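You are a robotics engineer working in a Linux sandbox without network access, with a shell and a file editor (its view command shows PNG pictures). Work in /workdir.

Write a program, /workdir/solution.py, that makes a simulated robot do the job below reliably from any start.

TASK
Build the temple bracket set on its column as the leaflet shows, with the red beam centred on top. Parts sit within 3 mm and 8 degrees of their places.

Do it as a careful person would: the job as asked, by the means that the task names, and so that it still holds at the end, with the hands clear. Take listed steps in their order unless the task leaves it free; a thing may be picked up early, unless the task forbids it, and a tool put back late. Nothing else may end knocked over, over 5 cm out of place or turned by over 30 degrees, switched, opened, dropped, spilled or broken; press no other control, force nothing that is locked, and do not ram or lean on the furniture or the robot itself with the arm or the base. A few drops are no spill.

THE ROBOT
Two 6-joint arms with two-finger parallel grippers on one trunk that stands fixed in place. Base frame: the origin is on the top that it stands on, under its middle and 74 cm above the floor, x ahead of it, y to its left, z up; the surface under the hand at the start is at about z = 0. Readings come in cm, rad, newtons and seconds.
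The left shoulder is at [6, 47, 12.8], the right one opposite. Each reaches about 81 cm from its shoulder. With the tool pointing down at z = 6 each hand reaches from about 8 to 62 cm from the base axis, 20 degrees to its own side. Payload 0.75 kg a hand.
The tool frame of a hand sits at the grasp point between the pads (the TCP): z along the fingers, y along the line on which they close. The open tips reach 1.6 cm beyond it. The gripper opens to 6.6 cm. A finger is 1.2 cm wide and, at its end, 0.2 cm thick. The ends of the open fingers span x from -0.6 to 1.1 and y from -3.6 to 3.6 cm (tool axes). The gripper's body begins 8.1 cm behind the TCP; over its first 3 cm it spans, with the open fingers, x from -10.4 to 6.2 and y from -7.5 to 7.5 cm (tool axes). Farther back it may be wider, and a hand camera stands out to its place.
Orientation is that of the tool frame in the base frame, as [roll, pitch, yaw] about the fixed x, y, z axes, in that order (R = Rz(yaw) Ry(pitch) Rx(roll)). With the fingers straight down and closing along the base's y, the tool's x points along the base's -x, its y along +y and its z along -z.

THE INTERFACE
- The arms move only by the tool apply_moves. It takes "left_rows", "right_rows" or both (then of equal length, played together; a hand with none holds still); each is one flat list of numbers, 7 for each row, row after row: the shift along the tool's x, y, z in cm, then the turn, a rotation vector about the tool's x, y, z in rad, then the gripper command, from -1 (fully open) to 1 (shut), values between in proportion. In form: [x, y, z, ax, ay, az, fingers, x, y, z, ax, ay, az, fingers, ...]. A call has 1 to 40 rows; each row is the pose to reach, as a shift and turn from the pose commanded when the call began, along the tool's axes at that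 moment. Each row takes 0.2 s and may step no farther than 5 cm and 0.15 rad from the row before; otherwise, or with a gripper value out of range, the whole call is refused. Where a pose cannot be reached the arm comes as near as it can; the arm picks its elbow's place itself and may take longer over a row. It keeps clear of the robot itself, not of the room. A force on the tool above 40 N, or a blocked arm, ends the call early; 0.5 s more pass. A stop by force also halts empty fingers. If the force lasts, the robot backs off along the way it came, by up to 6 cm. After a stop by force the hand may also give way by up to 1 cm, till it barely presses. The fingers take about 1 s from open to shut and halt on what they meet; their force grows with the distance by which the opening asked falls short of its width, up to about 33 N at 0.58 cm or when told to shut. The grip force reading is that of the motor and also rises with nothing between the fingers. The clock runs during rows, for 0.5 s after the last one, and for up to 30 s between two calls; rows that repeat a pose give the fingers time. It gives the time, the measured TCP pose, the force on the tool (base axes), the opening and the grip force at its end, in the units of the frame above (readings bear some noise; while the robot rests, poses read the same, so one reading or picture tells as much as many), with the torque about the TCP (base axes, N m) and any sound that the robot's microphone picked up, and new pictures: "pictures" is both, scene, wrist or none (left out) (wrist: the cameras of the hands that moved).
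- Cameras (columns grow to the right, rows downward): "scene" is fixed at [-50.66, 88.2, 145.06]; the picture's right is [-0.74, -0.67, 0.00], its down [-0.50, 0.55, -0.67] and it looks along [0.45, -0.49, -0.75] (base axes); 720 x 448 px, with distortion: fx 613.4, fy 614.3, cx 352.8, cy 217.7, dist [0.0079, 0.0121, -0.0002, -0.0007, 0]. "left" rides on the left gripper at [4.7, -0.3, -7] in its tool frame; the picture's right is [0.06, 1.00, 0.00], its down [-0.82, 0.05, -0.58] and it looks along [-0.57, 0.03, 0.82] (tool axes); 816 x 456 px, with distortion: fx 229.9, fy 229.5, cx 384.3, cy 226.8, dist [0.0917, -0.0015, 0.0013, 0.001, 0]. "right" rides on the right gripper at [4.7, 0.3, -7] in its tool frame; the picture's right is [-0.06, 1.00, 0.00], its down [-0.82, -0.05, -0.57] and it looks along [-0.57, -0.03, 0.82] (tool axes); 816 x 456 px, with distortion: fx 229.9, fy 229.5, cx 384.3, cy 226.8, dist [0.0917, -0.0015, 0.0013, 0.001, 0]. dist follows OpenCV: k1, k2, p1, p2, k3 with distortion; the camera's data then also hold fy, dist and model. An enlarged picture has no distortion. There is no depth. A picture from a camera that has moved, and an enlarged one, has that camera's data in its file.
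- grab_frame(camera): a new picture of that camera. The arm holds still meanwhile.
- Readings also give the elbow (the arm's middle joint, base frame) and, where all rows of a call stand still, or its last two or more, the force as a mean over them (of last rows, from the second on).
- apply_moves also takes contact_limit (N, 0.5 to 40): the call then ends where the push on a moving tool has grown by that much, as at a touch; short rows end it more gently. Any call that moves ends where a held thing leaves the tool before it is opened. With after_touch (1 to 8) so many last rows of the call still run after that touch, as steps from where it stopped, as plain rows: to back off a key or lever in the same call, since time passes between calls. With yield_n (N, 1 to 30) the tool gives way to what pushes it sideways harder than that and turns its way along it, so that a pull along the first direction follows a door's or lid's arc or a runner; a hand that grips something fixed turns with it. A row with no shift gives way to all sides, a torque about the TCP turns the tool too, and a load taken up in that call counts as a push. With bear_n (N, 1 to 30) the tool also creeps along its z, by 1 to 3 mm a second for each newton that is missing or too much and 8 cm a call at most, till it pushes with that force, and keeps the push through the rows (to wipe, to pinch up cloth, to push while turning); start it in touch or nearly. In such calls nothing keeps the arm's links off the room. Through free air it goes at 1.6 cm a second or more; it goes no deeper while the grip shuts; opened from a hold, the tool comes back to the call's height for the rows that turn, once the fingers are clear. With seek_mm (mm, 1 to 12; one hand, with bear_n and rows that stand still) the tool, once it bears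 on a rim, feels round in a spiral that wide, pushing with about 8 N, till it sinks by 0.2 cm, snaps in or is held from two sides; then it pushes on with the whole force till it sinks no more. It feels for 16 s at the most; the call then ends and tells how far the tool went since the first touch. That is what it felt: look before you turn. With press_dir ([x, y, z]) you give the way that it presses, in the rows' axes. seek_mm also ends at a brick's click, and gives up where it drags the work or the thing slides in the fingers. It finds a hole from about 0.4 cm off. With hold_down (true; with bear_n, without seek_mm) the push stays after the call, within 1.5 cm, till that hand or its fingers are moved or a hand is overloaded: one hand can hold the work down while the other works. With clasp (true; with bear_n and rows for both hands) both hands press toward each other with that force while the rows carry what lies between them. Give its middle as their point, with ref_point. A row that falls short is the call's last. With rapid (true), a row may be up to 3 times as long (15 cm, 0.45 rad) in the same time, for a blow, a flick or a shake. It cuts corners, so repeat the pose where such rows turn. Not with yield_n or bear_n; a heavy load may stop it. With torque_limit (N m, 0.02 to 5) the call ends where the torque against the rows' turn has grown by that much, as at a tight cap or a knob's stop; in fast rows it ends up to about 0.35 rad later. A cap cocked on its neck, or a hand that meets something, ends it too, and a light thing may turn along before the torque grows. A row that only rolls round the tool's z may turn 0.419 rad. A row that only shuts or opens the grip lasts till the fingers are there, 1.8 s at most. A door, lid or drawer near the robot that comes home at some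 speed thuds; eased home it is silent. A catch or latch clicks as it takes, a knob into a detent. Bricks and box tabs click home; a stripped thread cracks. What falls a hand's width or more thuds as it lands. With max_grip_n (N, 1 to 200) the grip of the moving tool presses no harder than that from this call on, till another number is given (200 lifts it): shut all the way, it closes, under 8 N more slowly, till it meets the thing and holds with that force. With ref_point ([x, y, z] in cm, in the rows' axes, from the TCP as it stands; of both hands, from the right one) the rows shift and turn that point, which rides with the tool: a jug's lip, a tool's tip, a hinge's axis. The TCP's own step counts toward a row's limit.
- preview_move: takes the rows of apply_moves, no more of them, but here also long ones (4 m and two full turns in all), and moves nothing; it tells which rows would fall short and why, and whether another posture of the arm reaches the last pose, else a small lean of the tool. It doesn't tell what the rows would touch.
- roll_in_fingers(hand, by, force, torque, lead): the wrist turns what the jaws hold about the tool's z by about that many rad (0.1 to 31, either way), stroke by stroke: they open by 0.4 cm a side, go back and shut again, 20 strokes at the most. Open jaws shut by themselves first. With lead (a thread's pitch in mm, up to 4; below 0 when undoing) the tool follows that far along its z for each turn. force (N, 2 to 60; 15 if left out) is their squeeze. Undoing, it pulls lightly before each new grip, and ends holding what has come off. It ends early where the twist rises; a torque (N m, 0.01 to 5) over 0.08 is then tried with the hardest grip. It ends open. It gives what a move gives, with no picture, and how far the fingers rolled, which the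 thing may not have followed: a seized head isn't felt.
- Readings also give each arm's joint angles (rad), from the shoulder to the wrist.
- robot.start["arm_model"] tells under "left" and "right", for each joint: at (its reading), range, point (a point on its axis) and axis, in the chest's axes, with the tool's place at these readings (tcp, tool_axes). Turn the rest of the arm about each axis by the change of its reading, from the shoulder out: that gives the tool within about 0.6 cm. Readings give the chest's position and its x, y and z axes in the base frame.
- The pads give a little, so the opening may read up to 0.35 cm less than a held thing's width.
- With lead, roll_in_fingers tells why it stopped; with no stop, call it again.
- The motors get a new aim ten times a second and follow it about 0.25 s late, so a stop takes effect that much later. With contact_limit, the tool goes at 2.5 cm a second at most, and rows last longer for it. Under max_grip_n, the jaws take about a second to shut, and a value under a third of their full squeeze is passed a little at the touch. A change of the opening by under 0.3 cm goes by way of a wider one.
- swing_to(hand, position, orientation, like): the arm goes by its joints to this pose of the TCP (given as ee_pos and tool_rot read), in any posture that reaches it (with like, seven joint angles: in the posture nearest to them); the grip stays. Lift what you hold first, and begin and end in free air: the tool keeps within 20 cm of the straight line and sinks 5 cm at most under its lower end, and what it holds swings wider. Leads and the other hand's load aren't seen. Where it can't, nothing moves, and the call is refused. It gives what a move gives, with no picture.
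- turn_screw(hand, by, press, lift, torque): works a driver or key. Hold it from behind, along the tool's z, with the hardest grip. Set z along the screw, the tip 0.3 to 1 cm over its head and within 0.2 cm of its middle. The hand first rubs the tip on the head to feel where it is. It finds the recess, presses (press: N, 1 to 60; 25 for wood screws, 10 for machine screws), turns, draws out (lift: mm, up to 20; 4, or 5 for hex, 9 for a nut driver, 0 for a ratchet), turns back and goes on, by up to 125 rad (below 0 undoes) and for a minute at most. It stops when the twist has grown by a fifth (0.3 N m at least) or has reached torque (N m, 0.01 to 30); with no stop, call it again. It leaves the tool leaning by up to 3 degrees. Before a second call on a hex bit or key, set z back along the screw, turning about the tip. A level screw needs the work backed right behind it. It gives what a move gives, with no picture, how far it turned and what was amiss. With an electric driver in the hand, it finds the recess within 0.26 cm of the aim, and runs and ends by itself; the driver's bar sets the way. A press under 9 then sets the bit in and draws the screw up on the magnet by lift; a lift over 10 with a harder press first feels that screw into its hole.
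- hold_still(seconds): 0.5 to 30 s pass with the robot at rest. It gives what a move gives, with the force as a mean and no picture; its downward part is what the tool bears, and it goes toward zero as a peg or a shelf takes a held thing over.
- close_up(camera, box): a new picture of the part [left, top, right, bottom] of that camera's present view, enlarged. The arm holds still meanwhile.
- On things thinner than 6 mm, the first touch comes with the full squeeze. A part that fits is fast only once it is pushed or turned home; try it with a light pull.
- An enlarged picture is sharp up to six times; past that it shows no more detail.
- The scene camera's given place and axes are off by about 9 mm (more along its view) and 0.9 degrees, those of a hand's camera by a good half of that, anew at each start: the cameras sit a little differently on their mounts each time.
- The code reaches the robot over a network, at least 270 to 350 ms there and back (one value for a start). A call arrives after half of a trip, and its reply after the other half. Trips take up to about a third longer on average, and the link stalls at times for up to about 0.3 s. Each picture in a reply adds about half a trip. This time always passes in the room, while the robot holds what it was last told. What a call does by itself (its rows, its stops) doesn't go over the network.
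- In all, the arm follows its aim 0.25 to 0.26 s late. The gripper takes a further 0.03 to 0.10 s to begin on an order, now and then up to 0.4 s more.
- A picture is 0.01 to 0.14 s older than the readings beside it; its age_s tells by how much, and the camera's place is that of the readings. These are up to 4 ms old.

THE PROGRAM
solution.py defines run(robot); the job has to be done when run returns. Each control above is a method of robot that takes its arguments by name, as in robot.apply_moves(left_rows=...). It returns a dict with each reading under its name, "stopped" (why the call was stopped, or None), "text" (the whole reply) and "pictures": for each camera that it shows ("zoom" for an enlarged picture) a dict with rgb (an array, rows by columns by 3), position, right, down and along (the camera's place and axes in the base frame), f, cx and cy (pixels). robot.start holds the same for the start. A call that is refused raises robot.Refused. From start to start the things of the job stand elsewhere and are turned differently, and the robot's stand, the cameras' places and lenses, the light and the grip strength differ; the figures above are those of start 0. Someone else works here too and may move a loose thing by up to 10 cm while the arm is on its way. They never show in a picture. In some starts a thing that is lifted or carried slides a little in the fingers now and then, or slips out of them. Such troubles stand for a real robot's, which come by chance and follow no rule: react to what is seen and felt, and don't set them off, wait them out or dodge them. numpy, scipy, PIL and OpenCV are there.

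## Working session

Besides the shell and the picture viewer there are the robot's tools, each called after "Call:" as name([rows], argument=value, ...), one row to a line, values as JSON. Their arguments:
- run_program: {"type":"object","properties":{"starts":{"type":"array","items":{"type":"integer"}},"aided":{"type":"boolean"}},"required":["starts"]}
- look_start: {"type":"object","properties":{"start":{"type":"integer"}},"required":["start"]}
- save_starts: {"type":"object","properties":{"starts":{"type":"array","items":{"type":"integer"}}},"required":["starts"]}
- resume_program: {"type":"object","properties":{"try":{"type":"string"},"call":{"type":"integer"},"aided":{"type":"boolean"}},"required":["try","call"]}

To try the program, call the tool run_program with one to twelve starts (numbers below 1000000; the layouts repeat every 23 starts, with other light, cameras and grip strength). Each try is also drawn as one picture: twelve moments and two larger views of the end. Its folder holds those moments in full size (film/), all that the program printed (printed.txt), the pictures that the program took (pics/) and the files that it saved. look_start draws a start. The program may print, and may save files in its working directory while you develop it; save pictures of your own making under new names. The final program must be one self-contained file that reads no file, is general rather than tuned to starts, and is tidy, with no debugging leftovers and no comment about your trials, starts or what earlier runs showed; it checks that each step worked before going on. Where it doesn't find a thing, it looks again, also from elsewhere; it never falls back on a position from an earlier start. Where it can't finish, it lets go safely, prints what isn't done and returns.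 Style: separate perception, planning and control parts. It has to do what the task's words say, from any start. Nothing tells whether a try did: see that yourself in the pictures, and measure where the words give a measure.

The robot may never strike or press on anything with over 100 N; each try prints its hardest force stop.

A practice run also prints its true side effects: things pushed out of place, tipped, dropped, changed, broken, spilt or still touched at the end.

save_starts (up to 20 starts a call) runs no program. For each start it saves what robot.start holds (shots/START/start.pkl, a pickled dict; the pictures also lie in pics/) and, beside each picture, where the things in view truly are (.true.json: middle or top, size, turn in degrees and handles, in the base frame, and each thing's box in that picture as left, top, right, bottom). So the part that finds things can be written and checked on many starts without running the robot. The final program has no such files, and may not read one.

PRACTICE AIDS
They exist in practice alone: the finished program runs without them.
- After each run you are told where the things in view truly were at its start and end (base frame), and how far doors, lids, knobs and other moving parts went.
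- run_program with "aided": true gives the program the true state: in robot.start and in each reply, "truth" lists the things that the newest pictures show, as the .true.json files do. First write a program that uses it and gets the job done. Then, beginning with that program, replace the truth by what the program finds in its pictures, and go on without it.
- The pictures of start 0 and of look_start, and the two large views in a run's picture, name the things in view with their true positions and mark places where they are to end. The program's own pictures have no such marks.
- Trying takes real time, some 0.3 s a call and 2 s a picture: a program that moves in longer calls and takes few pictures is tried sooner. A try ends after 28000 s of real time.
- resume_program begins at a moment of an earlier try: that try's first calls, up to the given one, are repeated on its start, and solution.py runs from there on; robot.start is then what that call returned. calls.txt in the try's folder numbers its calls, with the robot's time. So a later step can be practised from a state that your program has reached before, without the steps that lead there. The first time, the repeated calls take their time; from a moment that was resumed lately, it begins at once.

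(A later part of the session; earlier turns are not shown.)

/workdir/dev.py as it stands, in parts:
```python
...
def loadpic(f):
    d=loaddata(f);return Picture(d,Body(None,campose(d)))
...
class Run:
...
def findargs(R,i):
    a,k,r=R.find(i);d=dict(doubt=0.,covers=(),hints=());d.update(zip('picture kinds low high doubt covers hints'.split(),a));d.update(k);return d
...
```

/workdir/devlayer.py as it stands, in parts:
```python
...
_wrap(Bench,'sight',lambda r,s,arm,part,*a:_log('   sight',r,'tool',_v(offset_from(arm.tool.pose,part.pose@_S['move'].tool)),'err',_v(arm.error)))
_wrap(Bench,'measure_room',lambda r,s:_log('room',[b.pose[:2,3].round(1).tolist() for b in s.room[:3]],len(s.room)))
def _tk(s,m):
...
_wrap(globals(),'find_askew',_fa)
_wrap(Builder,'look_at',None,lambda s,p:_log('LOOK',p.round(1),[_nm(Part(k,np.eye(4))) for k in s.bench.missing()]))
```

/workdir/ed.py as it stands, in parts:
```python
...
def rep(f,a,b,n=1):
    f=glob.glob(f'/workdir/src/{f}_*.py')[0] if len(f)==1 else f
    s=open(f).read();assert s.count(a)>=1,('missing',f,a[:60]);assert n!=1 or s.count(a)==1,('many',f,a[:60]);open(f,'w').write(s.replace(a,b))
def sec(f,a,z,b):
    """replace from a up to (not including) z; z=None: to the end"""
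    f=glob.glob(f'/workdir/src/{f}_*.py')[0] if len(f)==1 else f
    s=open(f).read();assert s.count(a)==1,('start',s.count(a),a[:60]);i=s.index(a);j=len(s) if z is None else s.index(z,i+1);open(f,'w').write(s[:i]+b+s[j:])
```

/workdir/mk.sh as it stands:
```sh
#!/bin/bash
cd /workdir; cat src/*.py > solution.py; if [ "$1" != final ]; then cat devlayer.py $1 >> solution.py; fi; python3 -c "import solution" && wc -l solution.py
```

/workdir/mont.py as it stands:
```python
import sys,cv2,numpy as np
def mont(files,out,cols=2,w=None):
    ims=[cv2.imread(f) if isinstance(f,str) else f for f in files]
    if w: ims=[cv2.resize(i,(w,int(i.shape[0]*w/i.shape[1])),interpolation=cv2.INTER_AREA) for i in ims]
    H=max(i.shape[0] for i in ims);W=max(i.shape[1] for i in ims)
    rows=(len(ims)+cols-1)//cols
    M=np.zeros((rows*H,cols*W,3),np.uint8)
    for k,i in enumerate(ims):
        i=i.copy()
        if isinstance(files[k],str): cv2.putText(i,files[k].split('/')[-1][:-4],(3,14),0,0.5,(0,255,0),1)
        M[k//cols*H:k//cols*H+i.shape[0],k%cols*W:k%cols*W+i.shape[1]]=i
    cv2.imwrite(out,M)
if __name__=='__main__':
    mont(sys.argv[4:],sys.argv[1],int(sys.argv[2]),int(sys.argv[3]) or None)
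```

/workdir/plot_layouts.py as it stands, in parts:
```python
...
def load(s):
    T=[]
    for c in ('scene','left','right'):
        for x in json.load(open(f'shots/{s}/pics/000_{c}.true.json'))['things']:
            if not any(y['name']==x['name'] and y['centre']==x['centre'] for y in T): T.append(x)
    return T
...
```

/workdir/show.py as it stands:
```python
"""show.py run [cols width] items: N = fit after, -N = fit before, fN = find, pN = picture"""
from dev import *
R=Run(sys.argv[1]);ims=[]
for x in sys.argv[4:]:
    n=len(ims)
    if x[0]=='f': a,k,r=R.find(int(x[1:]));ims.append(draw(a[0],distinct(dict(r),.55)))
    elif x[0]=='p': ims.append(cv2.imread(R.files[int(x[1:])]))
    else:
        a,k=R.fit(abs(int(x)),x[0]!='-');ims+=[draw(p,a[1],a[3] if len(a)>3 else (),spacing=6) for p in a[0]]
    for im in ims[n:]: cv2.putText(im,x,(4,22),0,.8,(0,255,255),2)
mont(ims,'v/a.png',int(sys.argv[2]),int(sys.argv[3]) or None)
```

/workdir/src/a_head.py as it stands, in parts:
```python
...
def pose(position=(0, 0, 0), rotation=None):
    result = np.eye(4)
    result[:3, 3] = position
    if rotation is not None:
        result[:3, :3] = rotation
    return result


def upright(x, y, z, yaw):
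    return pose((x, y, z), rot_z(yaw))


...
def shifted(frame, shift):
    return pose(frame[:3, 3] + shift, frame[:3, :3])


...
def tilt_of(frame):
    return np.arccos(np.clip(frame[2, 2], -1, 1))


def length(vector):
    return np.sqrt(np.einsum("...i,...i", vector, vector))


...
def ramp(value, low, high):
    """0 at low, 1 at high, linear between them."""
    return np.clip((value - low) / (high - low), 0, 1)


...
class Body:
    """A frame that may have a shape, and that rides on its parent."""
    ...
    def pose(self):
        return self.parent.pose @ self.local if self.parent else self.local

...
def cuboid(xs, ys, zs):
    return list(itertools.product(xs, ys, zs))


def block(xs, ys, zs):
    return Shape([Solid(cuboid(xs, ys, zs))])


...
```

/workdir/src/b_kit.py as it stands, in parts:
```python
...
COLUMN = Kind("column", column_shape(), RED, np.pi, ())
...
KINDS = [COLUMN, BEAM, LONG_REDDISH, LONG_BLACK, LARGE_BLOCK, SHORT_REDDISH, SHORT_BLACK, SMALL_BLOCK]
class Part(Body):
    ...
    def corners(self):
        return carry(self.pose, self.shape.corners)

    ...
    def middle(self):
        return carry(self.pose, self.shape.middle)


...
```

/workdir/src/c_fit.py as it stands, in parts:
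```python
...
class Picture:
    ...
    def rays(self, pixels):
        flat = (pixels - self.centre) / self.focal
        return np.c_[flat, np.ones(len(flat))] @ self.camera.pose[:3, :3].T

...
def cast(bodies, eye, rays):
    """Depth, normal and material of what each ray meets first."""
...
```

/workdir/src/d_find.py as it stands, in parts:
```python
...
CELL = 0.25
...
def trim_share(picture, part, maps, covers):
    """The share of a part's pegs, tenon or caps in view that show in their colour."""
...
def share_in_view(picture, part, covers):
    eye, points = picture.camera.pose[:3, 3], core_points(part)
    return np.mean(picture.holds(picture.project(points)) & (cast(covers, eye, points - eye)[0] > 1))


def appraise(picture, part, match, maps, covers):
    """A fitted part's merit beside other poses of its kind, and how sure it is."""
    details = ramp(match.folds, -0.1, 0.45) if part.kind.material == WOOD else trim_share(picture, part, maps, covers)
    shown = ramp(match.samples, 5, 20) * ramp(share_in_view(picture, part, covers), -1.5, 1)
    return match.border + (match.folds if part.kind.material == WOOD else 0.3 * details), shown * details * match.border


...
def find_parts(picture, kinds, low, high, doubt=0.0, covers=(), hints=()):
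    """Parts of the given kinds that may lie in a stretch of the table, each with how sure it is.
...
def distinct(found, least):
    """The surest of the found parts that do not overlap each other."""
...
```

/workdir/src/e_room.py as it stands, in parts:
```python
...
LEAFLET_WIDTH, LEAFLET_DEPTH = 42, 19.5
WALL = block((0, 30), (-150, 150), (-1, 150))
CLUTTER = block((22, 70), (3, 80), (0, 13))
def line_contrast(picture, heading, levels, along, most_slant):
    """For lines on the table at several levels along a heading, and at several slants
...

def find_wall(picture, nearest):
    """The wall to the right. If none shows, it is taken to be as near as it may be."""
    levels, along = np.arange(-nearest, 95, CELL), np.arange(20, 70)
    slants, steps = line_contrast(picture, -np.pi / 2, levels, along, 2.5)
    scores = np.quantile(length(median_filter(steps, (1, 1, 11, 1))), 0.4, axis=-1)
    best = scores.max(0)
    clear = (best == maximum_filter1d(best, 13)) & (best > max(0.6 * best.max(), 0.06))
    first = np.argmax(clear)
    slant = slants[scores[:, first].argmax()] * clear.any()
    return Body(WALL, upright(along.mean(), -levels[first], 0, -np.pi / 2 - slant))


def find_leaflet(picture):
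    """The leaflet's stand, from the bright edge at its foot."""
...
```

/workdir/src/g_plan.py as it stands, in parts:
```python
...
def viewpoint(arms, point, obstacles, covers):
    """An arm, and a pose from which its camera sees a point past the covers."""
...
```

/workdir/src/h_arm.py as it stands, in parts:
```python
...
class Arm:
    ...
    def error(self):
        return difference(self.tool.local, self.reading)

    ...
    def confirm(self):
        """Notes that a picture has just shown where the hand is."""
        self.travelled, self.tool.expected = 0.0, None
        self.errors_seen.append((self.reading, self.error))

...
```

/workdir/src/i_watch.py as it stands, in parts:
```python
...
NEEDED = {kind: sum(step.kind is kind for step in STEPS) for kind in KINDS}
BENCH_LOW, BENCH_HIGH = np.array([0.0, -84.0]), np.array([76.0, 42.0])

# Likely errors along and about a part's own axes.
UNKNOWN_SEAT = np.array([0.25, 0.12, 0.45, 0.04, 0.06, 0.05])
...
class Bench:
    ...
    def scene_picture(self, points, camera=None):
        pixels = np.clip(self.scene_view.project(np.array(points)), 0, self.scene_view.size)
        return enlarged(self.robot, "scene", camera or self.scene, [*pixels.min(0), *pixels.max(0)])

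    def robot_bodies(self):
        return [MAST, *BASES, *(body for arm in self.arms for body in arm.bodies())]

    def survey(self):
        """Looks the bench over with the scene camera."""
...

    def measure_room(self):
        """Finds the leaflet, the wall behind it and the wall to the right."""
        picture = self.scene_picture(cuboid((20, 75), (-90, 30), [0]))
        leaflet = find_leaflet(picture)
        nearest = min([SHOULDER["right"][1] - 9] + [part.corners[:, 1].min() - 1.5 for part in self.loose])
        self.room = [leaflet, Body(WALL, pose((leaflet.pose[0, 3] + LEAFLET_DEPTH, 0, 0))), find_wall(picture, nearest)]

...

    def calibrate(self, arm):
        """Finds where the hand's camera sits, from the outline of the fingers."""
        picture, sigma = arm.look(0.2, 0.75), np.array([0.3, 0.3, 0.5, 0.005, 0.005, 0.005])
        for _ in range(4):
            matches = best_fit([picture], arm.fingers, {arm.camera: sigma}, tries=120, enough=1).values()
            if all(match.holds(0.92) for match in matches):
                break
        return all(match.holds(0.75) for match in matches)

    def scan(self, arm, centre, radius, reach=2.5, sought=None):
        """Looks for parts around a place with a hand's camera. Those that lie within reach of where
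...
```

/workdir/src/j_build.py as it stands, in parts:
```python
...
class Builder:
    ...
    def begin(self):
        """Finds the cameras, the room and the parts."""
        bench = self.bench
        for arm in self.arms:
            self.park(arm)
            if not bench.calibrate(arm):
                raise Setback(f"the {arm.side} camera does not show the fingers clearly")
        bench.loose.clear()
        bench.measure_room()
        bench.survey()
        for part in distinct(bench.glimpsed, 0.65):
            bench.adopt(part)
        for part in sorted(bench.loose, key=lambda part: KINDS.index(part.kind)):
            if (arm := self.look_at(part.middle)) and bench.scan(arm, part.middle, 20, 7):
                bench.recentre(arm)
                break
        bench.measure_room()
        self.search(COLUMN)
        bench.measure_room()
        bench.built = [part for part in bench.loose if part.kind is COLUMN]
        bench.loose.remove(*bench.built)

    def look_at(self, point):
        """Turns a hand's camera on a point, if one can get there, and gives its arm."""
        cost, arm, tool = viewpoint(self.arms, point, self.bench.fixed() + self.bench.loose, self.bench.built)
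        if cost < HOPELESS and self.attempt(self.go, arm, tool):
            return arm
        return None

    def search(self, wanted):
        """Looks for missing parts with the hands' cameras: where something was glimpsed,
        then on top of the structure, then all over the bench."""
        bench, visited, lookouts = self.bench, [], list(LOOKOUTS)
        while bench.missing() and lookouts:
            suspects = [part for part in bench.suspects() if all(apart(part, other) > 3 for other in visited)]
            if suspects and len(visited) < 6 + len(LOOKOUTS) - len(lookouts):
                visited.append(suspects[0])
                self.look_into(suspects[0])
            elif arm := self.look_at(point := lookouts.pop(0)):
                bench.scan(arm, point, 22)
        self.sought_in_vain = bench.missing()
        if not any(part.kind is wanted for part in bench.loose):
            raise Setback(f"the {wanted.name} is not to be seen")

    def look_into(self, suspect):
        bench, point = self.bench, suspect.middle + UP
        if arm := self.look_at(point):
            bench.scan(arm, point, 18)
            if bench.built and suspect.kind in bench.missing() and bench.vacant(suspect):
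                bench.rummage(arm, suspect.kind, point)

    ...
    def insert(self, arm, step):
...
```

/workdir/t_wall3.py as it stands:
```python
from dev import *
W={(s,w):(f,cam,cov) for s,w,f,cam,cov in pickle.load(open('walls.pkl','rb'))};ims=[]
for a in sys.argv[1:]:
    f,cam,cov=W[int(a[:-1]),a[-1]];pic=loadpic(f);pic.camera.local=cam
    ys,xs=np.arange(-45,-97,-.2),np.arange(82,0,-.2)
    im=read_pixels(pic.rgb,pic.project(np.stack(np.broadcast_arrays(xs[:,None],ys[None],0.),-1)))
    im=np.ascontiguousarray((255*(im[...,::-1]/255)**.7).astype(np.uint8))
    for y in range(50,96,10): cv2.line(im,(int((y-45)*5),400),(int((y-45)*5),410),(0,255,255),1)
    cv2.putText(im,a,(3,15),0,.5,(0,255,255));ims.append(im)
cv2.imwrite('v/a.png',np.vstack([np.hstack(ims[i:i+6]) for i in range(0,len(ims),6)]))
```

View /workdir/v/a.png

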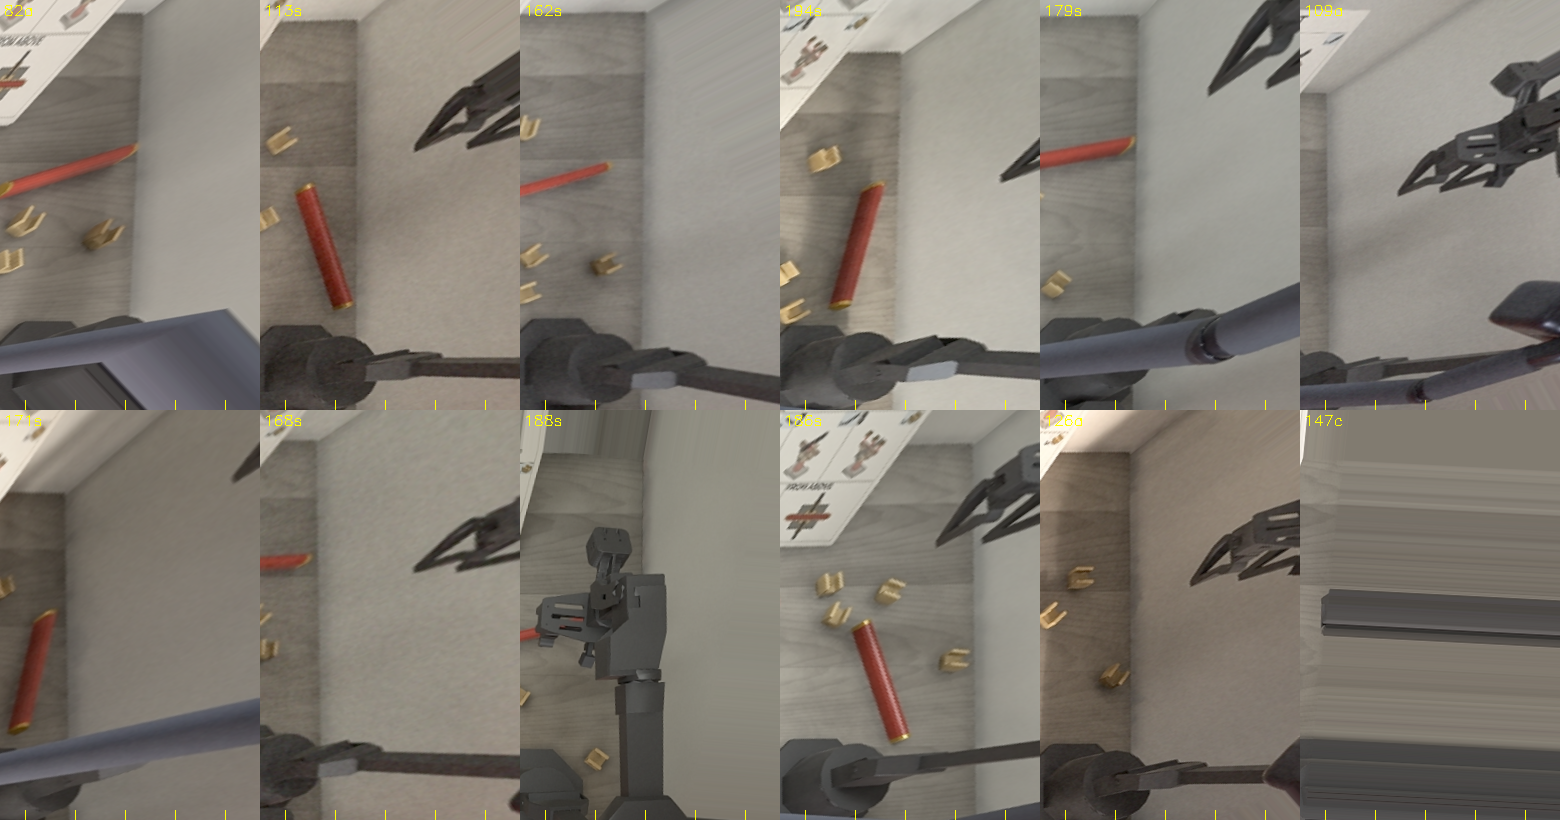

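```bash
cd /workdir && cat > /tmp/e.py <<'EOF'
import sys; sys.path.insert(0,'/workdir')
from ed import *
rep('e','''def find_wall(picture, nearest):
    """The wall to the right. If none shows, it is taken to be as near as it may be."""
    levels, along = np.arange(-nearest, 95, CELL), np.arange(20, 70)
    slants, steps = line_contrast(picture, -np.pi / 2, levels, along, 2.5)
    scores = np.quantile(length(median_filter(steps, (1, 1, 11, 1))), 0.4, axis=-1)
    best = scores.max(0)
    clear = (best == maximum_filter1d(best, 13)) & (best > max(0.6 * best.max(), 0.06))
    first = np.argmax(clear)
    slant = slants[scores[:, first].argmax()] * clear.any()
    return Body(WALL, upright(along.mean(), -levels[first], 0, -np.pi / 2 - slant))
''','''def side_wall(y, slant=0.0):
    return Body(WALL, upright(45, y, 0, -np.pi / 2 - slant))


def find_wall(picture, nearest, covers):
    """The wall to the right. If none shows past the covers, it is taken to be as near as it may be."""
    levels, along = np.arange(-nearest, 95, CELL), np.arange(20, 71)
    slants, steps = line_contrast(picture, -np.pi / 2, levels, along, 2.5)
    eye = picture.camera.pose[:3, 3]
    hidden = cast(covers, eye, np.array(cuboid(along, -levels, [0])) - eye)[0].reshape(len(along), -1).T < 1
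    shown = cv2.dilate(hidden.astype(np.uint8), np.ones((17, 5))) == 0
    contrast = length(median_filter(steps, (1, 1, 11, 1)))
    scores = np.zeros(contrast.shape[:2])
    for level in np.flatnonzero(shown.sum(1) >= 15):
        scores[:, level] = np.quantile(contrast[:, level, shown[level]], 0.3, axis=-1)
    best = scores.max(0)
    clear = (best == maximum_filter1d(best, 13)) & (best > max(0.5 * best.max(), 0.06))
    first = np.argmax(clear)
    return side_wall(-levels[first], slants[scores[:, first].argmax()] * clear.any())
''')
rep('e','''WALL = block(''','''NEAREST_WALL = -56.0  # to the right, where it would touch the robot's base
WALL = block(''')
sec('i','    def measure_room(self):','    def calibrate(','''    def measure_leaflet(self):
        """Finds the leaflet and the wall behind it. The wall to the right is taken to be near for the time being."""
        leaflet = find_leaflet(self.scene_picture(FAR_BENCH))
        self.room = [leaflet, Body(WALL, pose((leaflet.pose[0, 3] + LEAFLET_DEPTH, 0, 0))), side_wall(NEAREST_WALL)]

    def measure_wall(self):
        nearest = min([NEAREST_WALL] + [part.corners[:, 1].min() - 1.5 for part in self.loose])
        self.room[2] = find_wall(self.scene_picture(FAR_BENCH), nearest, self.robot_bodies())

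    def recentre(self, arm):
        """Shifts all that the scene camera has placed so that it agrees with an arm's readings."""
        shift = -arm.error[:3] * (1, 1, 0)
        for body in {self.scene, arm.tool, *self.loose, *self.glimpsed, *self.room[:2]}:
            body.local = shifted(body.local, shift)
        arm.errors_seen.clear()
        arm.confirm()

''')
rep('i','''np.array([76.0, 42.0])
''','''np.array([76.0, 42.0])
FAR_BENCH = cuboid((20, 75), (-90, 30), [0])
''')
rep('j','''        bench.measure_room()
        bench.survey()
        for part in distinct''','''        bench.measure_leaflet()
        bench.survey()
        for part in distinct''')
rep('j','''        for part in sorted(bench.loose, key=lambda part: KINDS.index(part.kind)):
            if (arm := self.look_at(part.middle)) and bench.scan(arm, part.middle, 20, 7):
                bench.recentre(arm)
                break
        bench.measure_room()
        self.search(COLUMN)
        bench.measure_room()
''','''        right = self.arms[1]  # its look also takes it out of the view of the wall
        for part in sorted(bench.loose, key=lambda part: KINDS.index(part.kind)):
            if self.look_at(part.middle, [right]) and bench.scan(right, part.middle, 20, 7):
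                bench.recentre(right)
                break
        bench.measure_wall()
        self.search(COLUMN)
''')
rep('j','''    def look_at(self, point):
        """Turns a hand's camera on a point, if one can get there, and gives its arm."""
        cost, arm, tool = viewpoint(self.arms, point,''','''    def look_at(self, point, arms):
        """Turns the camera of one of the arms on a point, if one can get there, and gives that arm."""
        cost, arm, tool = viewpoint(arms, point,''')
rep('j','self.look_at(point := lookouts.pop(0))','self.look_at(point := lookouts.pop(0), self.arms)')
rep('j','if arm := self.look_at(point):','if arm := self.look_at(point, self.arms):')
EOF
python3 /tmp/e.py; sed -i "s/_wrap(Bench,'measure_room'/_wrap(Bench,'measure_wall'/; s/_wrap(Builder,'look_at',None,lambda s,p:/_wrap(Builder,'look_at',None,lambda s,p,*a:/" devlayer.py; cat ed.py; grep -n "room\|look_at" t_mock.py; grep -n "def measure_leaflet" -B3 -A24 src/i_watch.py | tail -12; grep -A40 'INSPECT 12' runs/039_start202/log.txt | grep -v ' off ' | cut -c1-200 | head -34
```

```text
import glob
def rep(f,a,b,n=1):
    f=glob.glob(f'/workdir/src/{f}_*.py')[0] if len(f)==1 else f
    s=open(f).read();assert s.count(a)>=1,('missing',f,a[:60]);assert n!=1 or s.count(a)==1,('many',f,a[:60]);open(f,'w').write(s.replace(a,b))
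def sec(f,a,z,b):
    """replace from a up to (not including) z; z=None: to the end"""
    f=glob.glob(f'/workdir/src/{f}_*.py')[0] if len(f)==1 else f
    s=open(f).read();assert s.count(a)==1,('start',s.count(a),a[:60]);i=s.index(a);j=len(s) if z is None else s.index(z,i+1);open(f,'w').write(s[:i]+b+s[j:])
3:ROOMS=pickle.load(open('rooms.pkl','rb'))
29:    b.room=[Body(block((0,30),(-150,150),(-1,150)),w),Body(Shape([Solid([(back,y,z) for back,z in[(0,0),(16,26.5),(19.5,0)] for y in(-22,22)])]),l)]
32:    for f in 'measure_room calibrate scan sight sight_held sight_structure find_structure'.split(): setattr(b,f,lambda *a,**k:True)
105-            body.local = shifted(body.local, shift)
106-        arm.errors_seen.clear()
107-        arm.confirm()
108-
109-    def calibrate(self, arm):
110-        """Finds where the hand's camera sits, from the outline of the fingers."""
111-        picture, sigma = arm.look(0.2, 0.75), np.array([0.3, 0.3, 0.5, 0.005, 0.005, 0.005])
112-        for _ in range(4):
113-            matches = best_fit([picture], arm.fingers, {arm.camera: sigma}, tries=120, enough=1).values()
114-            if all(match.holds(0.92) for match in matches):
115-                break
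116-        return all(match.holds(0.75) for match in matches)
 829.6 c667 INSPECT 12 True [-0.03 -0.10 -0.01|0.0 0.0 0.1]
 829.6 c667 TAKE right rb [ 46.7 -44.1  -0. ] tilt 0 cost 0.5 lean -10 roll 0 at [2.8 0.  1.2] spot None
 833.9 c669  find19 p 240 rb 0.64 (47.6 -41.5 -80 t90)
 833.9 c669  fit332 p 240 rb 123:0.98 0.0s
 833.9 c669 SETBACK the red beam is not where it was
 833.9 c669 TAKE right rb [ 47.4 -41.5   0.9] tilt 90 cost 1.5 lean 0 roll 0 at [ 2.8 -0.1  1.2] spot None
 841.2 c671  find20 p 241 rb 0.99 (46.8 -44.1 100 t0)
 841.2 c671  fit333 p 241 rb 166:1.00 0.0s
 841.2 c671 SETBACK the red beam is not where it was
 841.2 c671 TAKE right rb [ 46.8 -44.2  -0. ] tilt 0 cost 0.8 lean -10 roll 0 at [-2.8  0.   1.2] spot None
 844.1 c673  find21 p 242 rb 0.61 (46.1 -46.5 100 t90)
 844.1 c673  fit334 p 242 rb 118:0.93 0.0s
 844.1 c673 SETBACK the red beam is not where it was
 844.1 c673 TAKE right rb [ 46.6 -46.3   0.9] tilt 90 cost 1.5 lean 0 roll 0 at [2.8 0.1 1.2] spot None
 847.1 c675  find22 p 243 rb 0.60 (48.3 -45.3 -80 t90)
 847.1 c675  fit335 p 243 rb 141:0.69 0.1s
 847.1 c675 SETBACK the red beam is not where it was
 847.1 c675 TAKE right rb [ 48.9 -45.9   0.9] tilt 90 cost 1.8 lean 0 roll 0 at [2.8 0.1 1.2] spot None
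 854.3 c677  find23 p 244 rb 0.99 (47.1 -43.6 99 t0)
 854.3 c677  fit336 p 244 rb 165:0.81 0.1s
 854.3 c677 SETBACK the red beam is not where it was
 854.3 c677 TAKE right rb [ 47.2 -44.3   0. ] tilt 0 cost 1.2 lean -10 roll 0 at [-2.8  0.   1.2] spot None
 857.7 c679  find24 p 245 rb 0.64 (47.8 -41.1 -80 t90)
 857.7 c679  fit337 p 245 rb 126:0.97 0.0s
 862.3 c682  fit338 p 246 rb 180:1.00 0.0s
 862.3 c682    sight True tool [-0.48 -0.11 -2.78|0.2 -0.1 0.1] err [0.34 -0.77 -0.13|-0.5 -1.5 5.9]
 867.4 c687  fit339 p 247 rb 168:1.00 0.0s
 867.4 c687    sight True tool [0.05 -0.14 0.04|-0.1 0.4 0.2] err [0.38 -0.76 -0.17|-0.8 -1.5 5.9]
 874.9 c692   opening 1.71
 874.9 c692 INSERT 13 right
 878.0 c694  fit340 p 248 c 28:0.71 lb 26:1.00 sba 9:1.00 sb 50:0.80 sb 49:0.92 lba 107:0.97 sb 32:0.62 sb 6:0.37 rb 169:0.89 0.1s
 878.0 c695  fit341 p 249 c 141:0.93 lb 31:0.83 sra 24:0.96 sba 28:0.93 sb 30:0.91 sb 11:0.65 sb 26:0.95 sb 25:0.97 lra 66:1.00 lba 75:0.93 sb 36:0.95 sb 37:1.00 sb 32:0.94 rb 112:0.50 0.1s
 878.0 c695  fit342 p 248 249 c 168:0.88 lb 56:0.91 sra 24:0.96 sba 37:0.95 sb 79:0.85 sb 62:0.82 sb 26:0.95 sb 25:1.00 lra 66:1.00 lba 184:0.97 sb 68:0.84 sb 45:0.80 sb 32:0.90 rb 281:0.96 0.2s
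 881.2 c697  fit343 p 250 c 25:0.60 lb 26:0.95 sba 11:1.00 sb 56:0.81 sb 55:0.96 lba 122:1.00 sb 48:0.89 sb 17:0.79 rb 169:0.83 0.1s
```

```bash
cd /workdir && sed -i "s/'measure_room calibrate/'measure_leaflet measure_wall calibrate/" t_mock.py; sed -n 124,204p src/d_find.py; python3 show.py 039_start202 2 750 f19 f20 f21 f22
```

```text
def trim_share(picture, part, maps, covers):
    """The share of a part's pegs, tenon or caps in view that show in their colour."""
    trims = [solid for solid in part.shape.solids if solid.material not in (part.kind.material, STONE)]
    if not trims:
        return 1.0
    eye = picture.camera.pose[:3, 3]
    spots = carry(part.pose, [solid.centre + (0.8 if solid.material == GOLD else 0.1) * UP for solid in trims])
    pixels = picture.project(spots)
    shown = picture.holds(pixels, 2) & (cast([part, *covers], eye, spots - eye)[2] == trims[0].material)
    if not shown.any():
        return 0.7
    around = pixels[shown] + np.array(cuboid((-1, 0, 1), (-1, 0, 1), [0]))[:, None, :2]
    pale = np.maximum(read_pixels(maps[WOOD], around), burnt_out(read_pixels(picture.rgb, around)))
    return ramp(pale.max(0), 0.1, 0.6).mean()


SLIDE = np.array([0.4, 0.4, 0, 0, 0, 0.1])


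def trim_shift(picture, part, maps, covers):
    """How far a long part must slide lengthwise for its pegs or caps to show."""
    shifts = np.arange(-4, 4.1, 0.25)
    shares = [trim_share(picture, Part(part.kind, part.pose @ pose((shift, 0, 0))), maps, covers) for shift in shifts]
    return shifts[np.argmax(uniform_filter1d(shares, 3) + shares - 0.03 * np.abs(shifts))]


def core_points(part):
    half = part.shape.high[0] - 1
    return carry(part.pose, [(x, 0, 1.28) for x in np.linspace(-half, half, int(2 * half) + 2)])


def share_in_view(picture, part, covers):
    eye, points = picture.camera.pose[:3, 3], core_points(part)
    return np.mean(picture.holds(picture.project(points)) & (cast(covers, eye, points - eye)[0] > 1))


def appraise(picture, part, match, maps, covers):
    """A fitted part's merit beside other poses of its kind, and how sure it is."""
    details = ramp(match.folds, -0.1, 0.45) if part.kind.material == WOOD else trim_share(picture, part, maps, covers)
    shown = ramp(match.samples, 5, 20) * ramp(share_in_view(picture, part, covers), -1.5, 1)
    return match.border + (match.folds if part.kind.material == WOOD else 0.3 * details), shown * details * match.border


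def examine(picture, kind, frame, rest, doubt, maps, covers):
    """Refines a guess. Gives its merit, how sure it is and the part; doubt is the camera's likely error."""
    stand = Body(None, frame)
    part = Part(kind, rest, stand)
    freedom = {stand: SLIDE + doubt}
    weight = 1.0
    if kind is COLUMN:
        fit([picture], [part], {stand: 2 * SLIDE + doubt}, covers, 3)
        yaw, clearness = foot_yaw(picture, part, covers)
        stand.local = upright(*stand.local[:2, 3], 0, yaw)
        weight = ramp(clearness, 0, 0.15)
    match = fit([picture], [part], freedom, covers, 3)[part]
    if kind is not COLUMN and match.border > 0.3 and trim_share(picture, part, maps, covers) < 0.8:
        stand.local = stand.local @ pose((trim_shift(picture, part, maps, covers), 0, 0))
        match = fit([picture], [part], freedom, covers, 3)[part]
    merit, sureness = appraise(picture, part, match, maps, covers)
    eye = picture.camera.pose[:3, 3]
    ray = carry(stand.pose, 1.5 * UP) - eye
    stand.local = upright(*(eye + ray * (1.5 - eye[2]) / ray[2])[:2], 0, yaw_of(stand.pose))
    part.attach(None)
    return merit, weight * sureness, part


def identify(picture, kind, frame, *setting):
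    """The part that best explains a guess, standing or fallen over, and how sure it is."""
    def best(turns, falls):
        return max((examine(picture, kind, frame @ upright(0, 0, 0, turn), resting(kind.shape, rot(fall)), *setting)
                    for turn in turns for fall in falls), key=lambda option: option[0])

    merit, sureness, part = best((0, np.pi / 2) if kind is SMALL_BLOCK else (0,), [(0, 0, 0)])
    if kind.falls and merit > 0.35 and sureness < 0.95:
        other = best(np.arange(0, 6, np.pi / 4 if kind.material == WOOD else np.pi), kind.falls)
        if other[0] > merit + 0.05:
            merit, sureness, part = other
    return part, sureness
```

View /workdir/v/a.png

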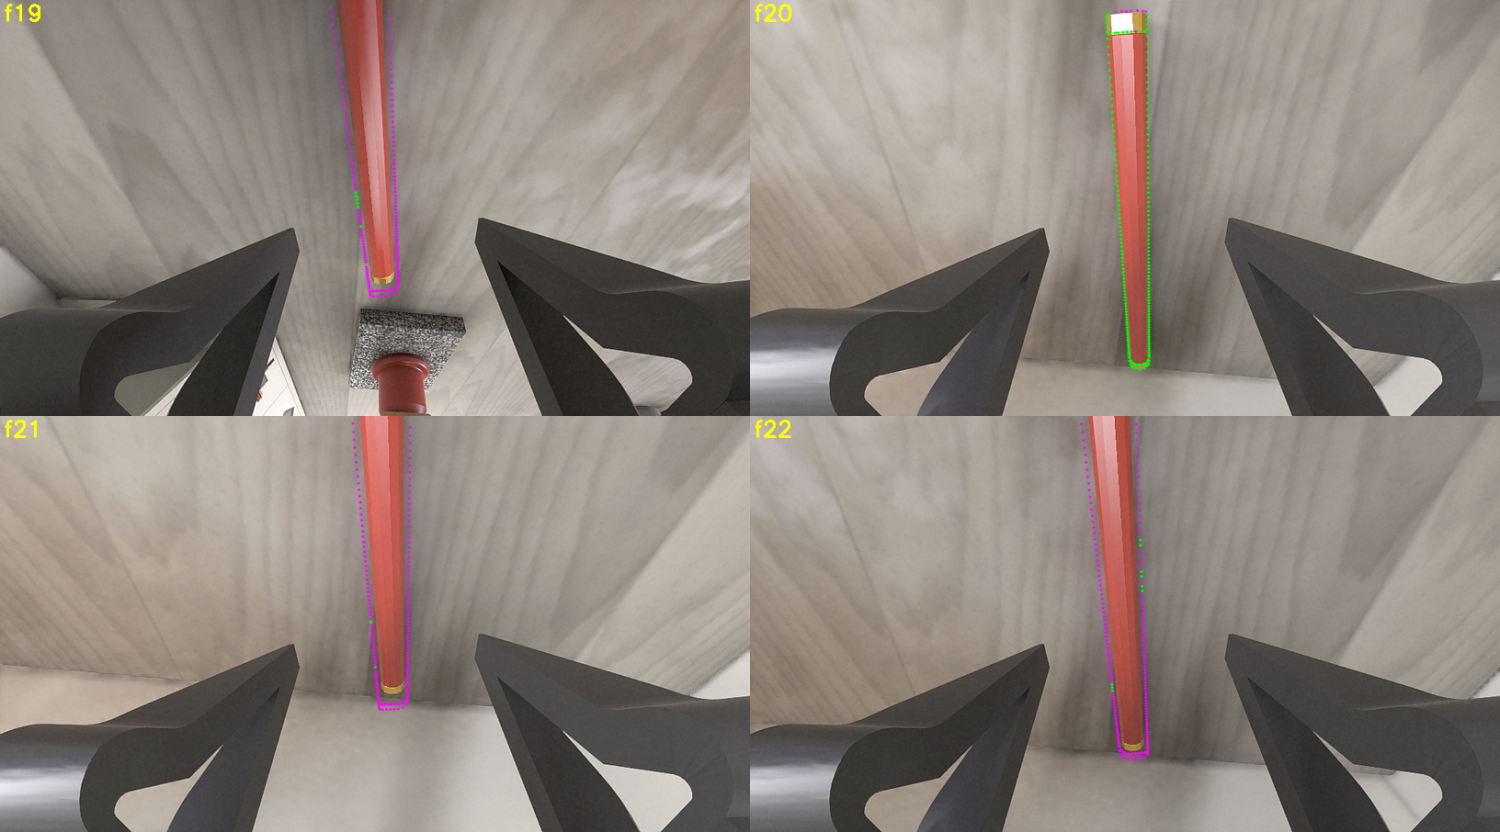

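```bash
cd /workdir && cat > /tmp/t.py <<'EOF'
import sys;sys.path.insert(0,'/workdir')
import dev
from dev import *
R=Run('039_start202');ap=dev.appraise
def ap2(picture,part,match,maps,covers):
    r=ap(picture,part,match,maps,covers)
    if match.border>.5: print('   t%.0f z%.1f'%(np.degrees(tilt_of(part.local)),part.parent.pose[2,3]),part.middle.round(1),'n%d b%.2f trim %.2f view %.2f -> %.2f %.2f'%(match.samples,match.border,trim_share(picture,part,maps,covers),share_in_view(picture,part,covers),*r))
    return r
dev.appraise=ap2
for i in (19,21,22):
    print(i);find_parts(**findargs(R,i))
EOF
python3 /tmp/t.py
```

```text
19
   t0 z0.2 [ 46.9 -44.    1.4] n206 b0.99 trim 0.70 view 0.67 -> 1.20 0.60
   t0 z0.2 [ 46.9 -43.9   1.4] n205 b1.00 trim 0.70 view 0.67 -> 1.21 0.61
   t0 z-0.1 [ 45.6 -44.    1.1] n211 b0.53 trim 0.70 view 0.67 -> 0.74 0.32
   t90 z-2.6 [ 46.4 -40.9  -1.7] n208 b0.95 trim 0.70 view 0.79 -> 1.16 0.61
   t90 z-3.3 [ 46.4 -40.2  -2.5] n200 b0.98 trim 0.70 view 0.83 -> 1.19 0.64
21
   t0 z-0.2 [ 46.9 -44.    1. ] n199 b1.00 trim 0.70 view 0.67 -> 1.21 0.61
   t0 z-0.2 [ 46.9 -44.    1. ] n198 b1.00 trim 0.70 view 0.67 -> 1.21 0.61
   t0 z-0.2 [ 46.9 -44.    1. ] n199 b1.00 trim 0.70 view 0.67 -> 1.21 0.61
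   t0 z-0.3 [ 47.  -44.1   0.9] n199 b1.00 trim 0.70 view 0.67 -> 1.21 0.61
   t0 z-0.2 [ 47.  -44.1   1. ] n199 b1.00 trim 0.70 view 0.67 -> 1.21 0.61
   t90 z-3.7 [ 47.6 -47.4  -2.8] n194 b0.91 trim 0.70 view 0.79 -> 1.12 0.58
   t90 z-3.6 [ 47.6 -47.4  -2.7] n200 b0.91 trim 0.70 view 0.79 -> 1.12 0.58
   t90 z-4.2 [ 47.7 -48.   -3.3] n194 b0.93 trim 0.70 view 0.83 -> 1.14 0.61
   t90 z-4.1 [ 47.7 -48.1  -3.2] n200 b0.93 trim 0.70 view 0.83 -> 1.14 0.61
22
   t90 z-2.9 [ 47.2 -47.   -2. ] n263 b0.74 trim 0.70 view 1.00 -> 0.95 0.52
   t90 z-3.2 [ 47.2 -47.3  -2.3] n251 b0.70 trim 0.00 view 1.00 -> 0.70 0.00
   t90 z-2.9 [ 47.2 -47.   -2. ] n263 b0.72 trim 0.70 view 1.00 -> 0.93 0.51
   t90 z-2.9 [ 47.2 -47.   -2. ] n263 b0.72 trim 0.70 view 1.00 -> 0.93 0.51
   t0 z-0.0 [ 47.3 -46.8   1.2] n242 b0.52 trim 0.70 view 1.00 -> 0.73 0.37
   t90 z-3.2 [ 47.2 -47.5  -2.3] n262 b0.73 trim 0.00 view 1.00 -> 0.73 0.00
   t90 z-2.7 [ 47.2 -46.7  -1.8] n237 b0.86 trim 0.70 view 1.00 -> 1.07 0.60
```

```bash
cd /workdir && cat bench.sh; sed -n 1,200p t_bench.py | cut -c1-220 | head -40; cat > /tmp/e.py <<'EOF'
import sys; sys.path.insert(0,'/workdir')
from ed import *
rep('d','''    merit, sureness = appraise(picture, part, match, maps, covers)
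    eye = picture.camera.pose[:3, 3]
    ray =''','''    merit, sureness = appraise(picture, part, match, maps, covers)
    plausible = ramp(stand.pose[2, 3], -5, -1.2)  # too large a shape fits by sinking into the table
    eye = picture.camera.pose[:3, 3]
    ray =''')
rep('d','''    return merit, weight * sureness, part
''','''    return plausible * merit, plausible * weight * sureness, part
''')
EOF
echo 'def wrap(a,p=2*np.pi): return (a+p/2)%p-p/2' >> dev.py
```

```text
t=$1;shift;python3 t_bench.py $t 0 "$@" & python3 t_bench.py $t 1 "$@"; wait
"""t_bench.py tag half runs...: re-runs logged finds; t_bench.py cmp a b: compares"""
from dev import *
def nm(p): return ''.join(w[0] for w in p.kind.name.split())
def label(p,T):
    for j,t in enumerate(T):
        if t.kind is p.kind and apart(p,t)<4.5 and not fallen(p.pose) and abs(wrap(yaw_of(p.pose)-yaw_of(t.pose),t.kind.period))<.3: return j
    return -1 if any(t.kind is p.kind and apart(p,t)<4.5 for t in T) else -2
if sys.argv[1]=='cmp':
    D=[{k:v for f in glob.glob(f'light/b_{t}_*.pkl') for k,v in pickle.load(open(f,'rb')).items()} for t in sys.argv[2:4]]
    keys=sorted(set(D[0])&set(D[1]));tot=0
    for run in sorted({k[0] for k in keys}):
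        o=[]
        for d in D:
            V=[(k[2],*x) for k in keys if k[0]==run for x in d[k]];ok=[v for v in V if v[2]>(.65 if v[0]=='scene' else .8)]
            o.append([sum(v[1]>=0 and v[0]=='scene' for v in ok),sum(v[1]>=0 and v[0]!='scene' for v in ok),sum(v[1]==-1 for v in ok),sum(v[1]==-2 for v in ok)])
        tot=tot+np.array(o)
        if np.abs(np.diff(o,axis=0)).max()>1: print(run,*o)
    print('scene ok, hand ok, wrong attitude, other',*tot)
    if len(sys.argv)>4:
        for k in keys:
            for x in D[1][k]:
                th=(.65 if k[2]=='scene' else .8)
                if x[0]==-2 and x[1]>th and not any(y[1]>th and y[2]==x[2] and length(y[3]-x[3])<3 for y in D[0][k]): print(k,'%.2f'%x[1],*x[2:])
else:
    out={}
    for d in sorted(x for g in sys.argv[3:] for x in glob.glob('runs/'+g+'*'))[int(sys.argv[2])::2]:
        R=Run(d[5:]);T=true_parts(int(d.split('start')[1]));n=0
        for i in range(len(R.D['pics'])):
            try: a=findargs(R,i)
            except Exception: continue
            if isinstance(a['kinds'],Kind) or (a['picture'].name=='scene' and i>3): continue
            if (n:=n+1)>18: break
            f=find_parts(**a);out[d[5:],i,a['picture'].name]=[(label(p,T),f[p],nm(p),p.middle.round(1),round(np.degrees(tilt_of(p.pose)))) for p in distinct(f,.4)]
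    pickle.dump(out,open(f'light/b_{sys.argv[1]}_{sys.argv[2]}{sys.argv[3]}.pkl','wb'))
```

```bash
cd /workdir && export OMP_NUM_THREADS=1 OPENBLAS_NUM_THREADS=1; time ./bench.sh pA 039 038 2>&1 | tail -3; python3 /tmp/e.py
```

```text
bash: line 297: ./bench.sh: Permission denied
real	0m0.002s
user	0m0.002s
sys	0m0.000s
```

```bash
cd /workdir && export OMP_NUM_THREADS=1 OPENBLAS_NUM_THREADS=1; cp src/d_find.py /tmp/d_new.py; cp bak/11/d_find.py src/d_find.py; (sleep 8; cp /tmp/d_new.py src/d_find.py) & time bash bench.sh pA 039 2>&1 | tail -3; wait; grep -c plausible src/d_find.py
```

```text
2
real	3m59.858s
user	7m40.694s
sys	0m1.047s
```

```bash
cd /workdir && export OMP_NUM_THREADS=1 OPENBLAS_NUM_THREADS=1; grep -c plausible src/d_find.py; bash bench.sh pB 039 2>&1 | tail -3; python3 t_bench.py cmp pA pB 1
```

```text
2
scene ok, hand ok, wrong attitude, other [315 271  12  19] [315 271  12  19]
```

```bash
cd /workdir && export OMP_NUM_THREADS=1 OPENBLAS_NUM_THREADS=1; md5sum light/b_p[AB]_*; cat > /tmp/t.py <<'EOF'
import sys;sys.path.insert(0,'/workdir')
from dev import *
R=Run('039_start202')
for i in (19,21,22,24):
    f=find_parts(**findargs(R,i));print(i,[(round(f[p],2),p.middle.round(1),round(np.degrees(tilt_of(p.pose)))) for p in distinct(f,.3)])
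TRUE={k:59 for k in range(23)};TRUE.update({1:64,2:79,4:69,7:64,10:64,13:65,22:64})
o=[]
for s,w,f,cam,cov in pickle.load(open('walls.pkl','rb')):
    if w=='c': continue
    pic=loadpic(f);pic.camera.local=cam;y=-find_wall(pic,-56,cov).pose[1,3]
    if abs(y-TRUE[s%23])>4.5: o.append('%d%s %d:%.0f'%(s,w,TRUE[s%23],y))
print(o)
EOF
python3 /tmp/t.py; ./mk.sh; python3 t_mock.py 0 15; python3 unused.py
```

```text
a1cd546975d31241c13e7e202aa168b1  light/b_pA_0039.pkl
763abb907d5f7a0077a381256926d7cb  light/b_pA_1039.pkl
a1cd546975d31241c13e7e202aa168b1  light/b_pB_0039.pkl
763abb907d5f7a0077a381256926d7cb  light/b_pB_1039.pkl
19 [(np.float64(0.61), array([ 46.8, -43.9,   1.2]), 0)]
21 [(np.float64(0.61), array([ 46.9, -44. ,   1.2]), 0)]
22 [(np.float64(0.37), array([ 47.3, -46.8,   1.2]), 0)]
24 [(np.float64(0.6), array([ 47. , -43.9,   1.2]), 0)]
['206a 64:59', '82a 65:72', '188a 69:56', '30a 64:56', '25a 79:56', '24a 64:56', '13a 65:56', '194s 64:57', '162s 64:70', '113s 59:64', '128s 65:59', '171s 64:58', '117s 79:63', '168s 64:57', '188s 69:56', '186s 79:56', '4s 69:58']
2549 solution.py
0 built 14 calls 323 9s
15 built 14 calls 348 12s
unused: ['_']
[]
blank runs [] few blanks [13]
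```

```bash
cd /workdir && export OMP_NUM_THREADS=1 OPENBLAS_NUM_THREADS=1; cat > /tmp/t.py <<'EOF'
import sys;sys.path.insert(0,'/workdir')
from dev import *
levels=np.arange(56,95,CELL)
for s,w,f,T,steps,hid in pickle.load(open('/tmp/wsteps.pkl','rb')):
    if f'{s}{w}' in '206a 188a 194s 117s 188s 186s 4s 30a 205a 74a'.split():
        m=length(median_filter(steps.astype(np.float32),(1,1,11,1)));n=(~hid).sum(1);print(s,w,T)
        for q in (.3,.45):
            b=np.array([np.quantile(m[:,l,~hid[l]],q,axis=-1).max() if n[l]>=15 else 0 for l in range(len(levels))])
            print('   ',q,['%.0f:%.2f n%d'%(levels[l],b[l],n[l]) for l in np.flatnonzero((b==maximum_filter1d(b,13))&(b>.035))])
EOF
python3 /tmp/t.py; python3 t_wall3.py 206a 188a 194s 117s 4s 30a
```

```text
206 a 64
    0.3 ['59:0.10 n41', '63:0.21 n39']
    0.45 ['59:0.11 n41', '63:0.21 n39']
205 a 59
    0.3 ['59:0.83 n16']
    0.45 ['56:0.16 n27', '59:0.85 n16']
74 a 59
    0.3 ['56:0.10 n50', '81:0.04 n21']
    0.45 ['56:0.11 n50', '81:0.04 n21']
188 a 69
    0.3 []
    0.45 []
30 a 64
    0.3 ['62:0.05 n15', '66:0.84 n15']
    0.45 ['62:0.06 n15', '66:0.90 n15']
194 s 64
    0.3 ['57:0.11 n50', '63:0.10 n50', '69:0.19 n50']
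    0.45 ['58:0.12 n50', '61:0.11 n50', '69:0.20 n50']
117 s 79
    0.3 ['58:0.06 n40', '62:0.14 n33', '63:0.15 n34', '83:0.28 n24']
    0.45 ['62:0.28 n34', '70:0.04 n30', '77:0.05 n26', '83:0.31 n24']
188 s 69
    0.3 []
    0.45 []
186 s 79
    0.3 []
    0.45 ['56:0.04 n36', '62:0.04 n32']
4 s 69
    0.3 ['58:0.14 n50', '62:0.06 n50', '66:0.06 n40', '73:0.24 n34']
    0.45 ['58:0.15 n50', '62:0.07 n50', '66:0.08 n42', '73:0.25 n34']
```

View /workdir/v/a.png

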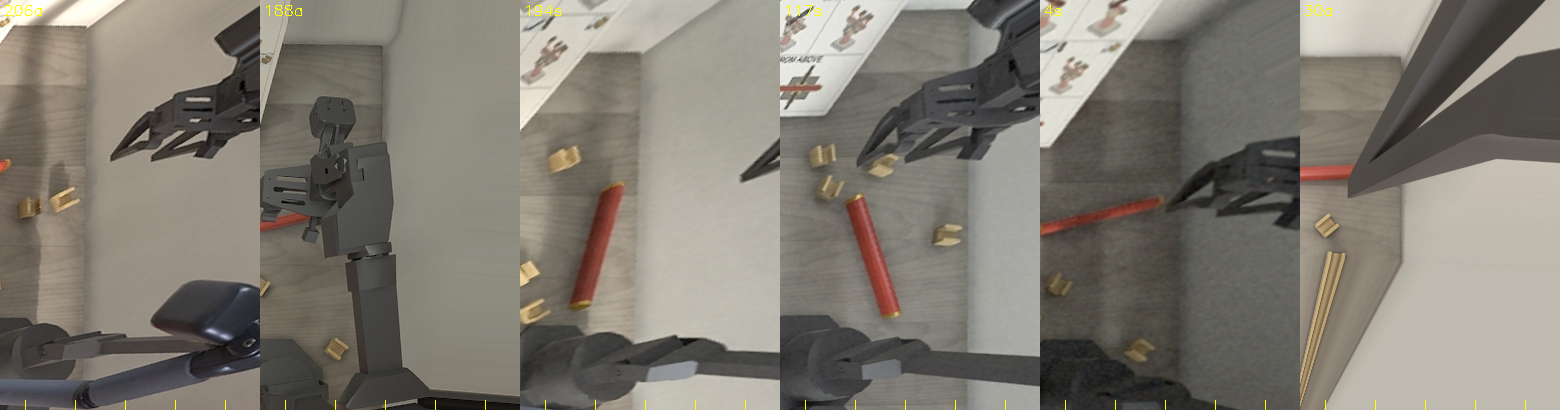

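```bash
cd /workdir && export OMP_NUM_THREADS=1 OPENBLAS_NUM_THREADS=1; sed -i 's/best > max(0.5 \* best.max(), 0.06)/best > max(0.7 * best.max(), 0.06)/' src/e_room.py; cat > /tmp/t.py <<'EOF'
import sys;sys.path.insert(0,'/workdir')
from dev import *
ims=[]
for s,w,f,cam,cov in pickle.load(open('walls.pkl','rb')):
    if f'{s}{w}' in('186s','117s'):
        pic=loadpic(f);px=np.array(cuboid(range(720),range(448),[0]))[:,:2];m=(cast(cov,cam[:3,3],pic.rays(px))[0]<999).reshape(720,448).T
        im=cv2.imread(f);im[m,1]=np.minimum(im[m,1].astype(int)+50,255);ims.append(im)
cv2.imwrite('v/a.png',np.hstack(ims))
EOF
python3 /tmp/t.py
```

```text
(no output)
```

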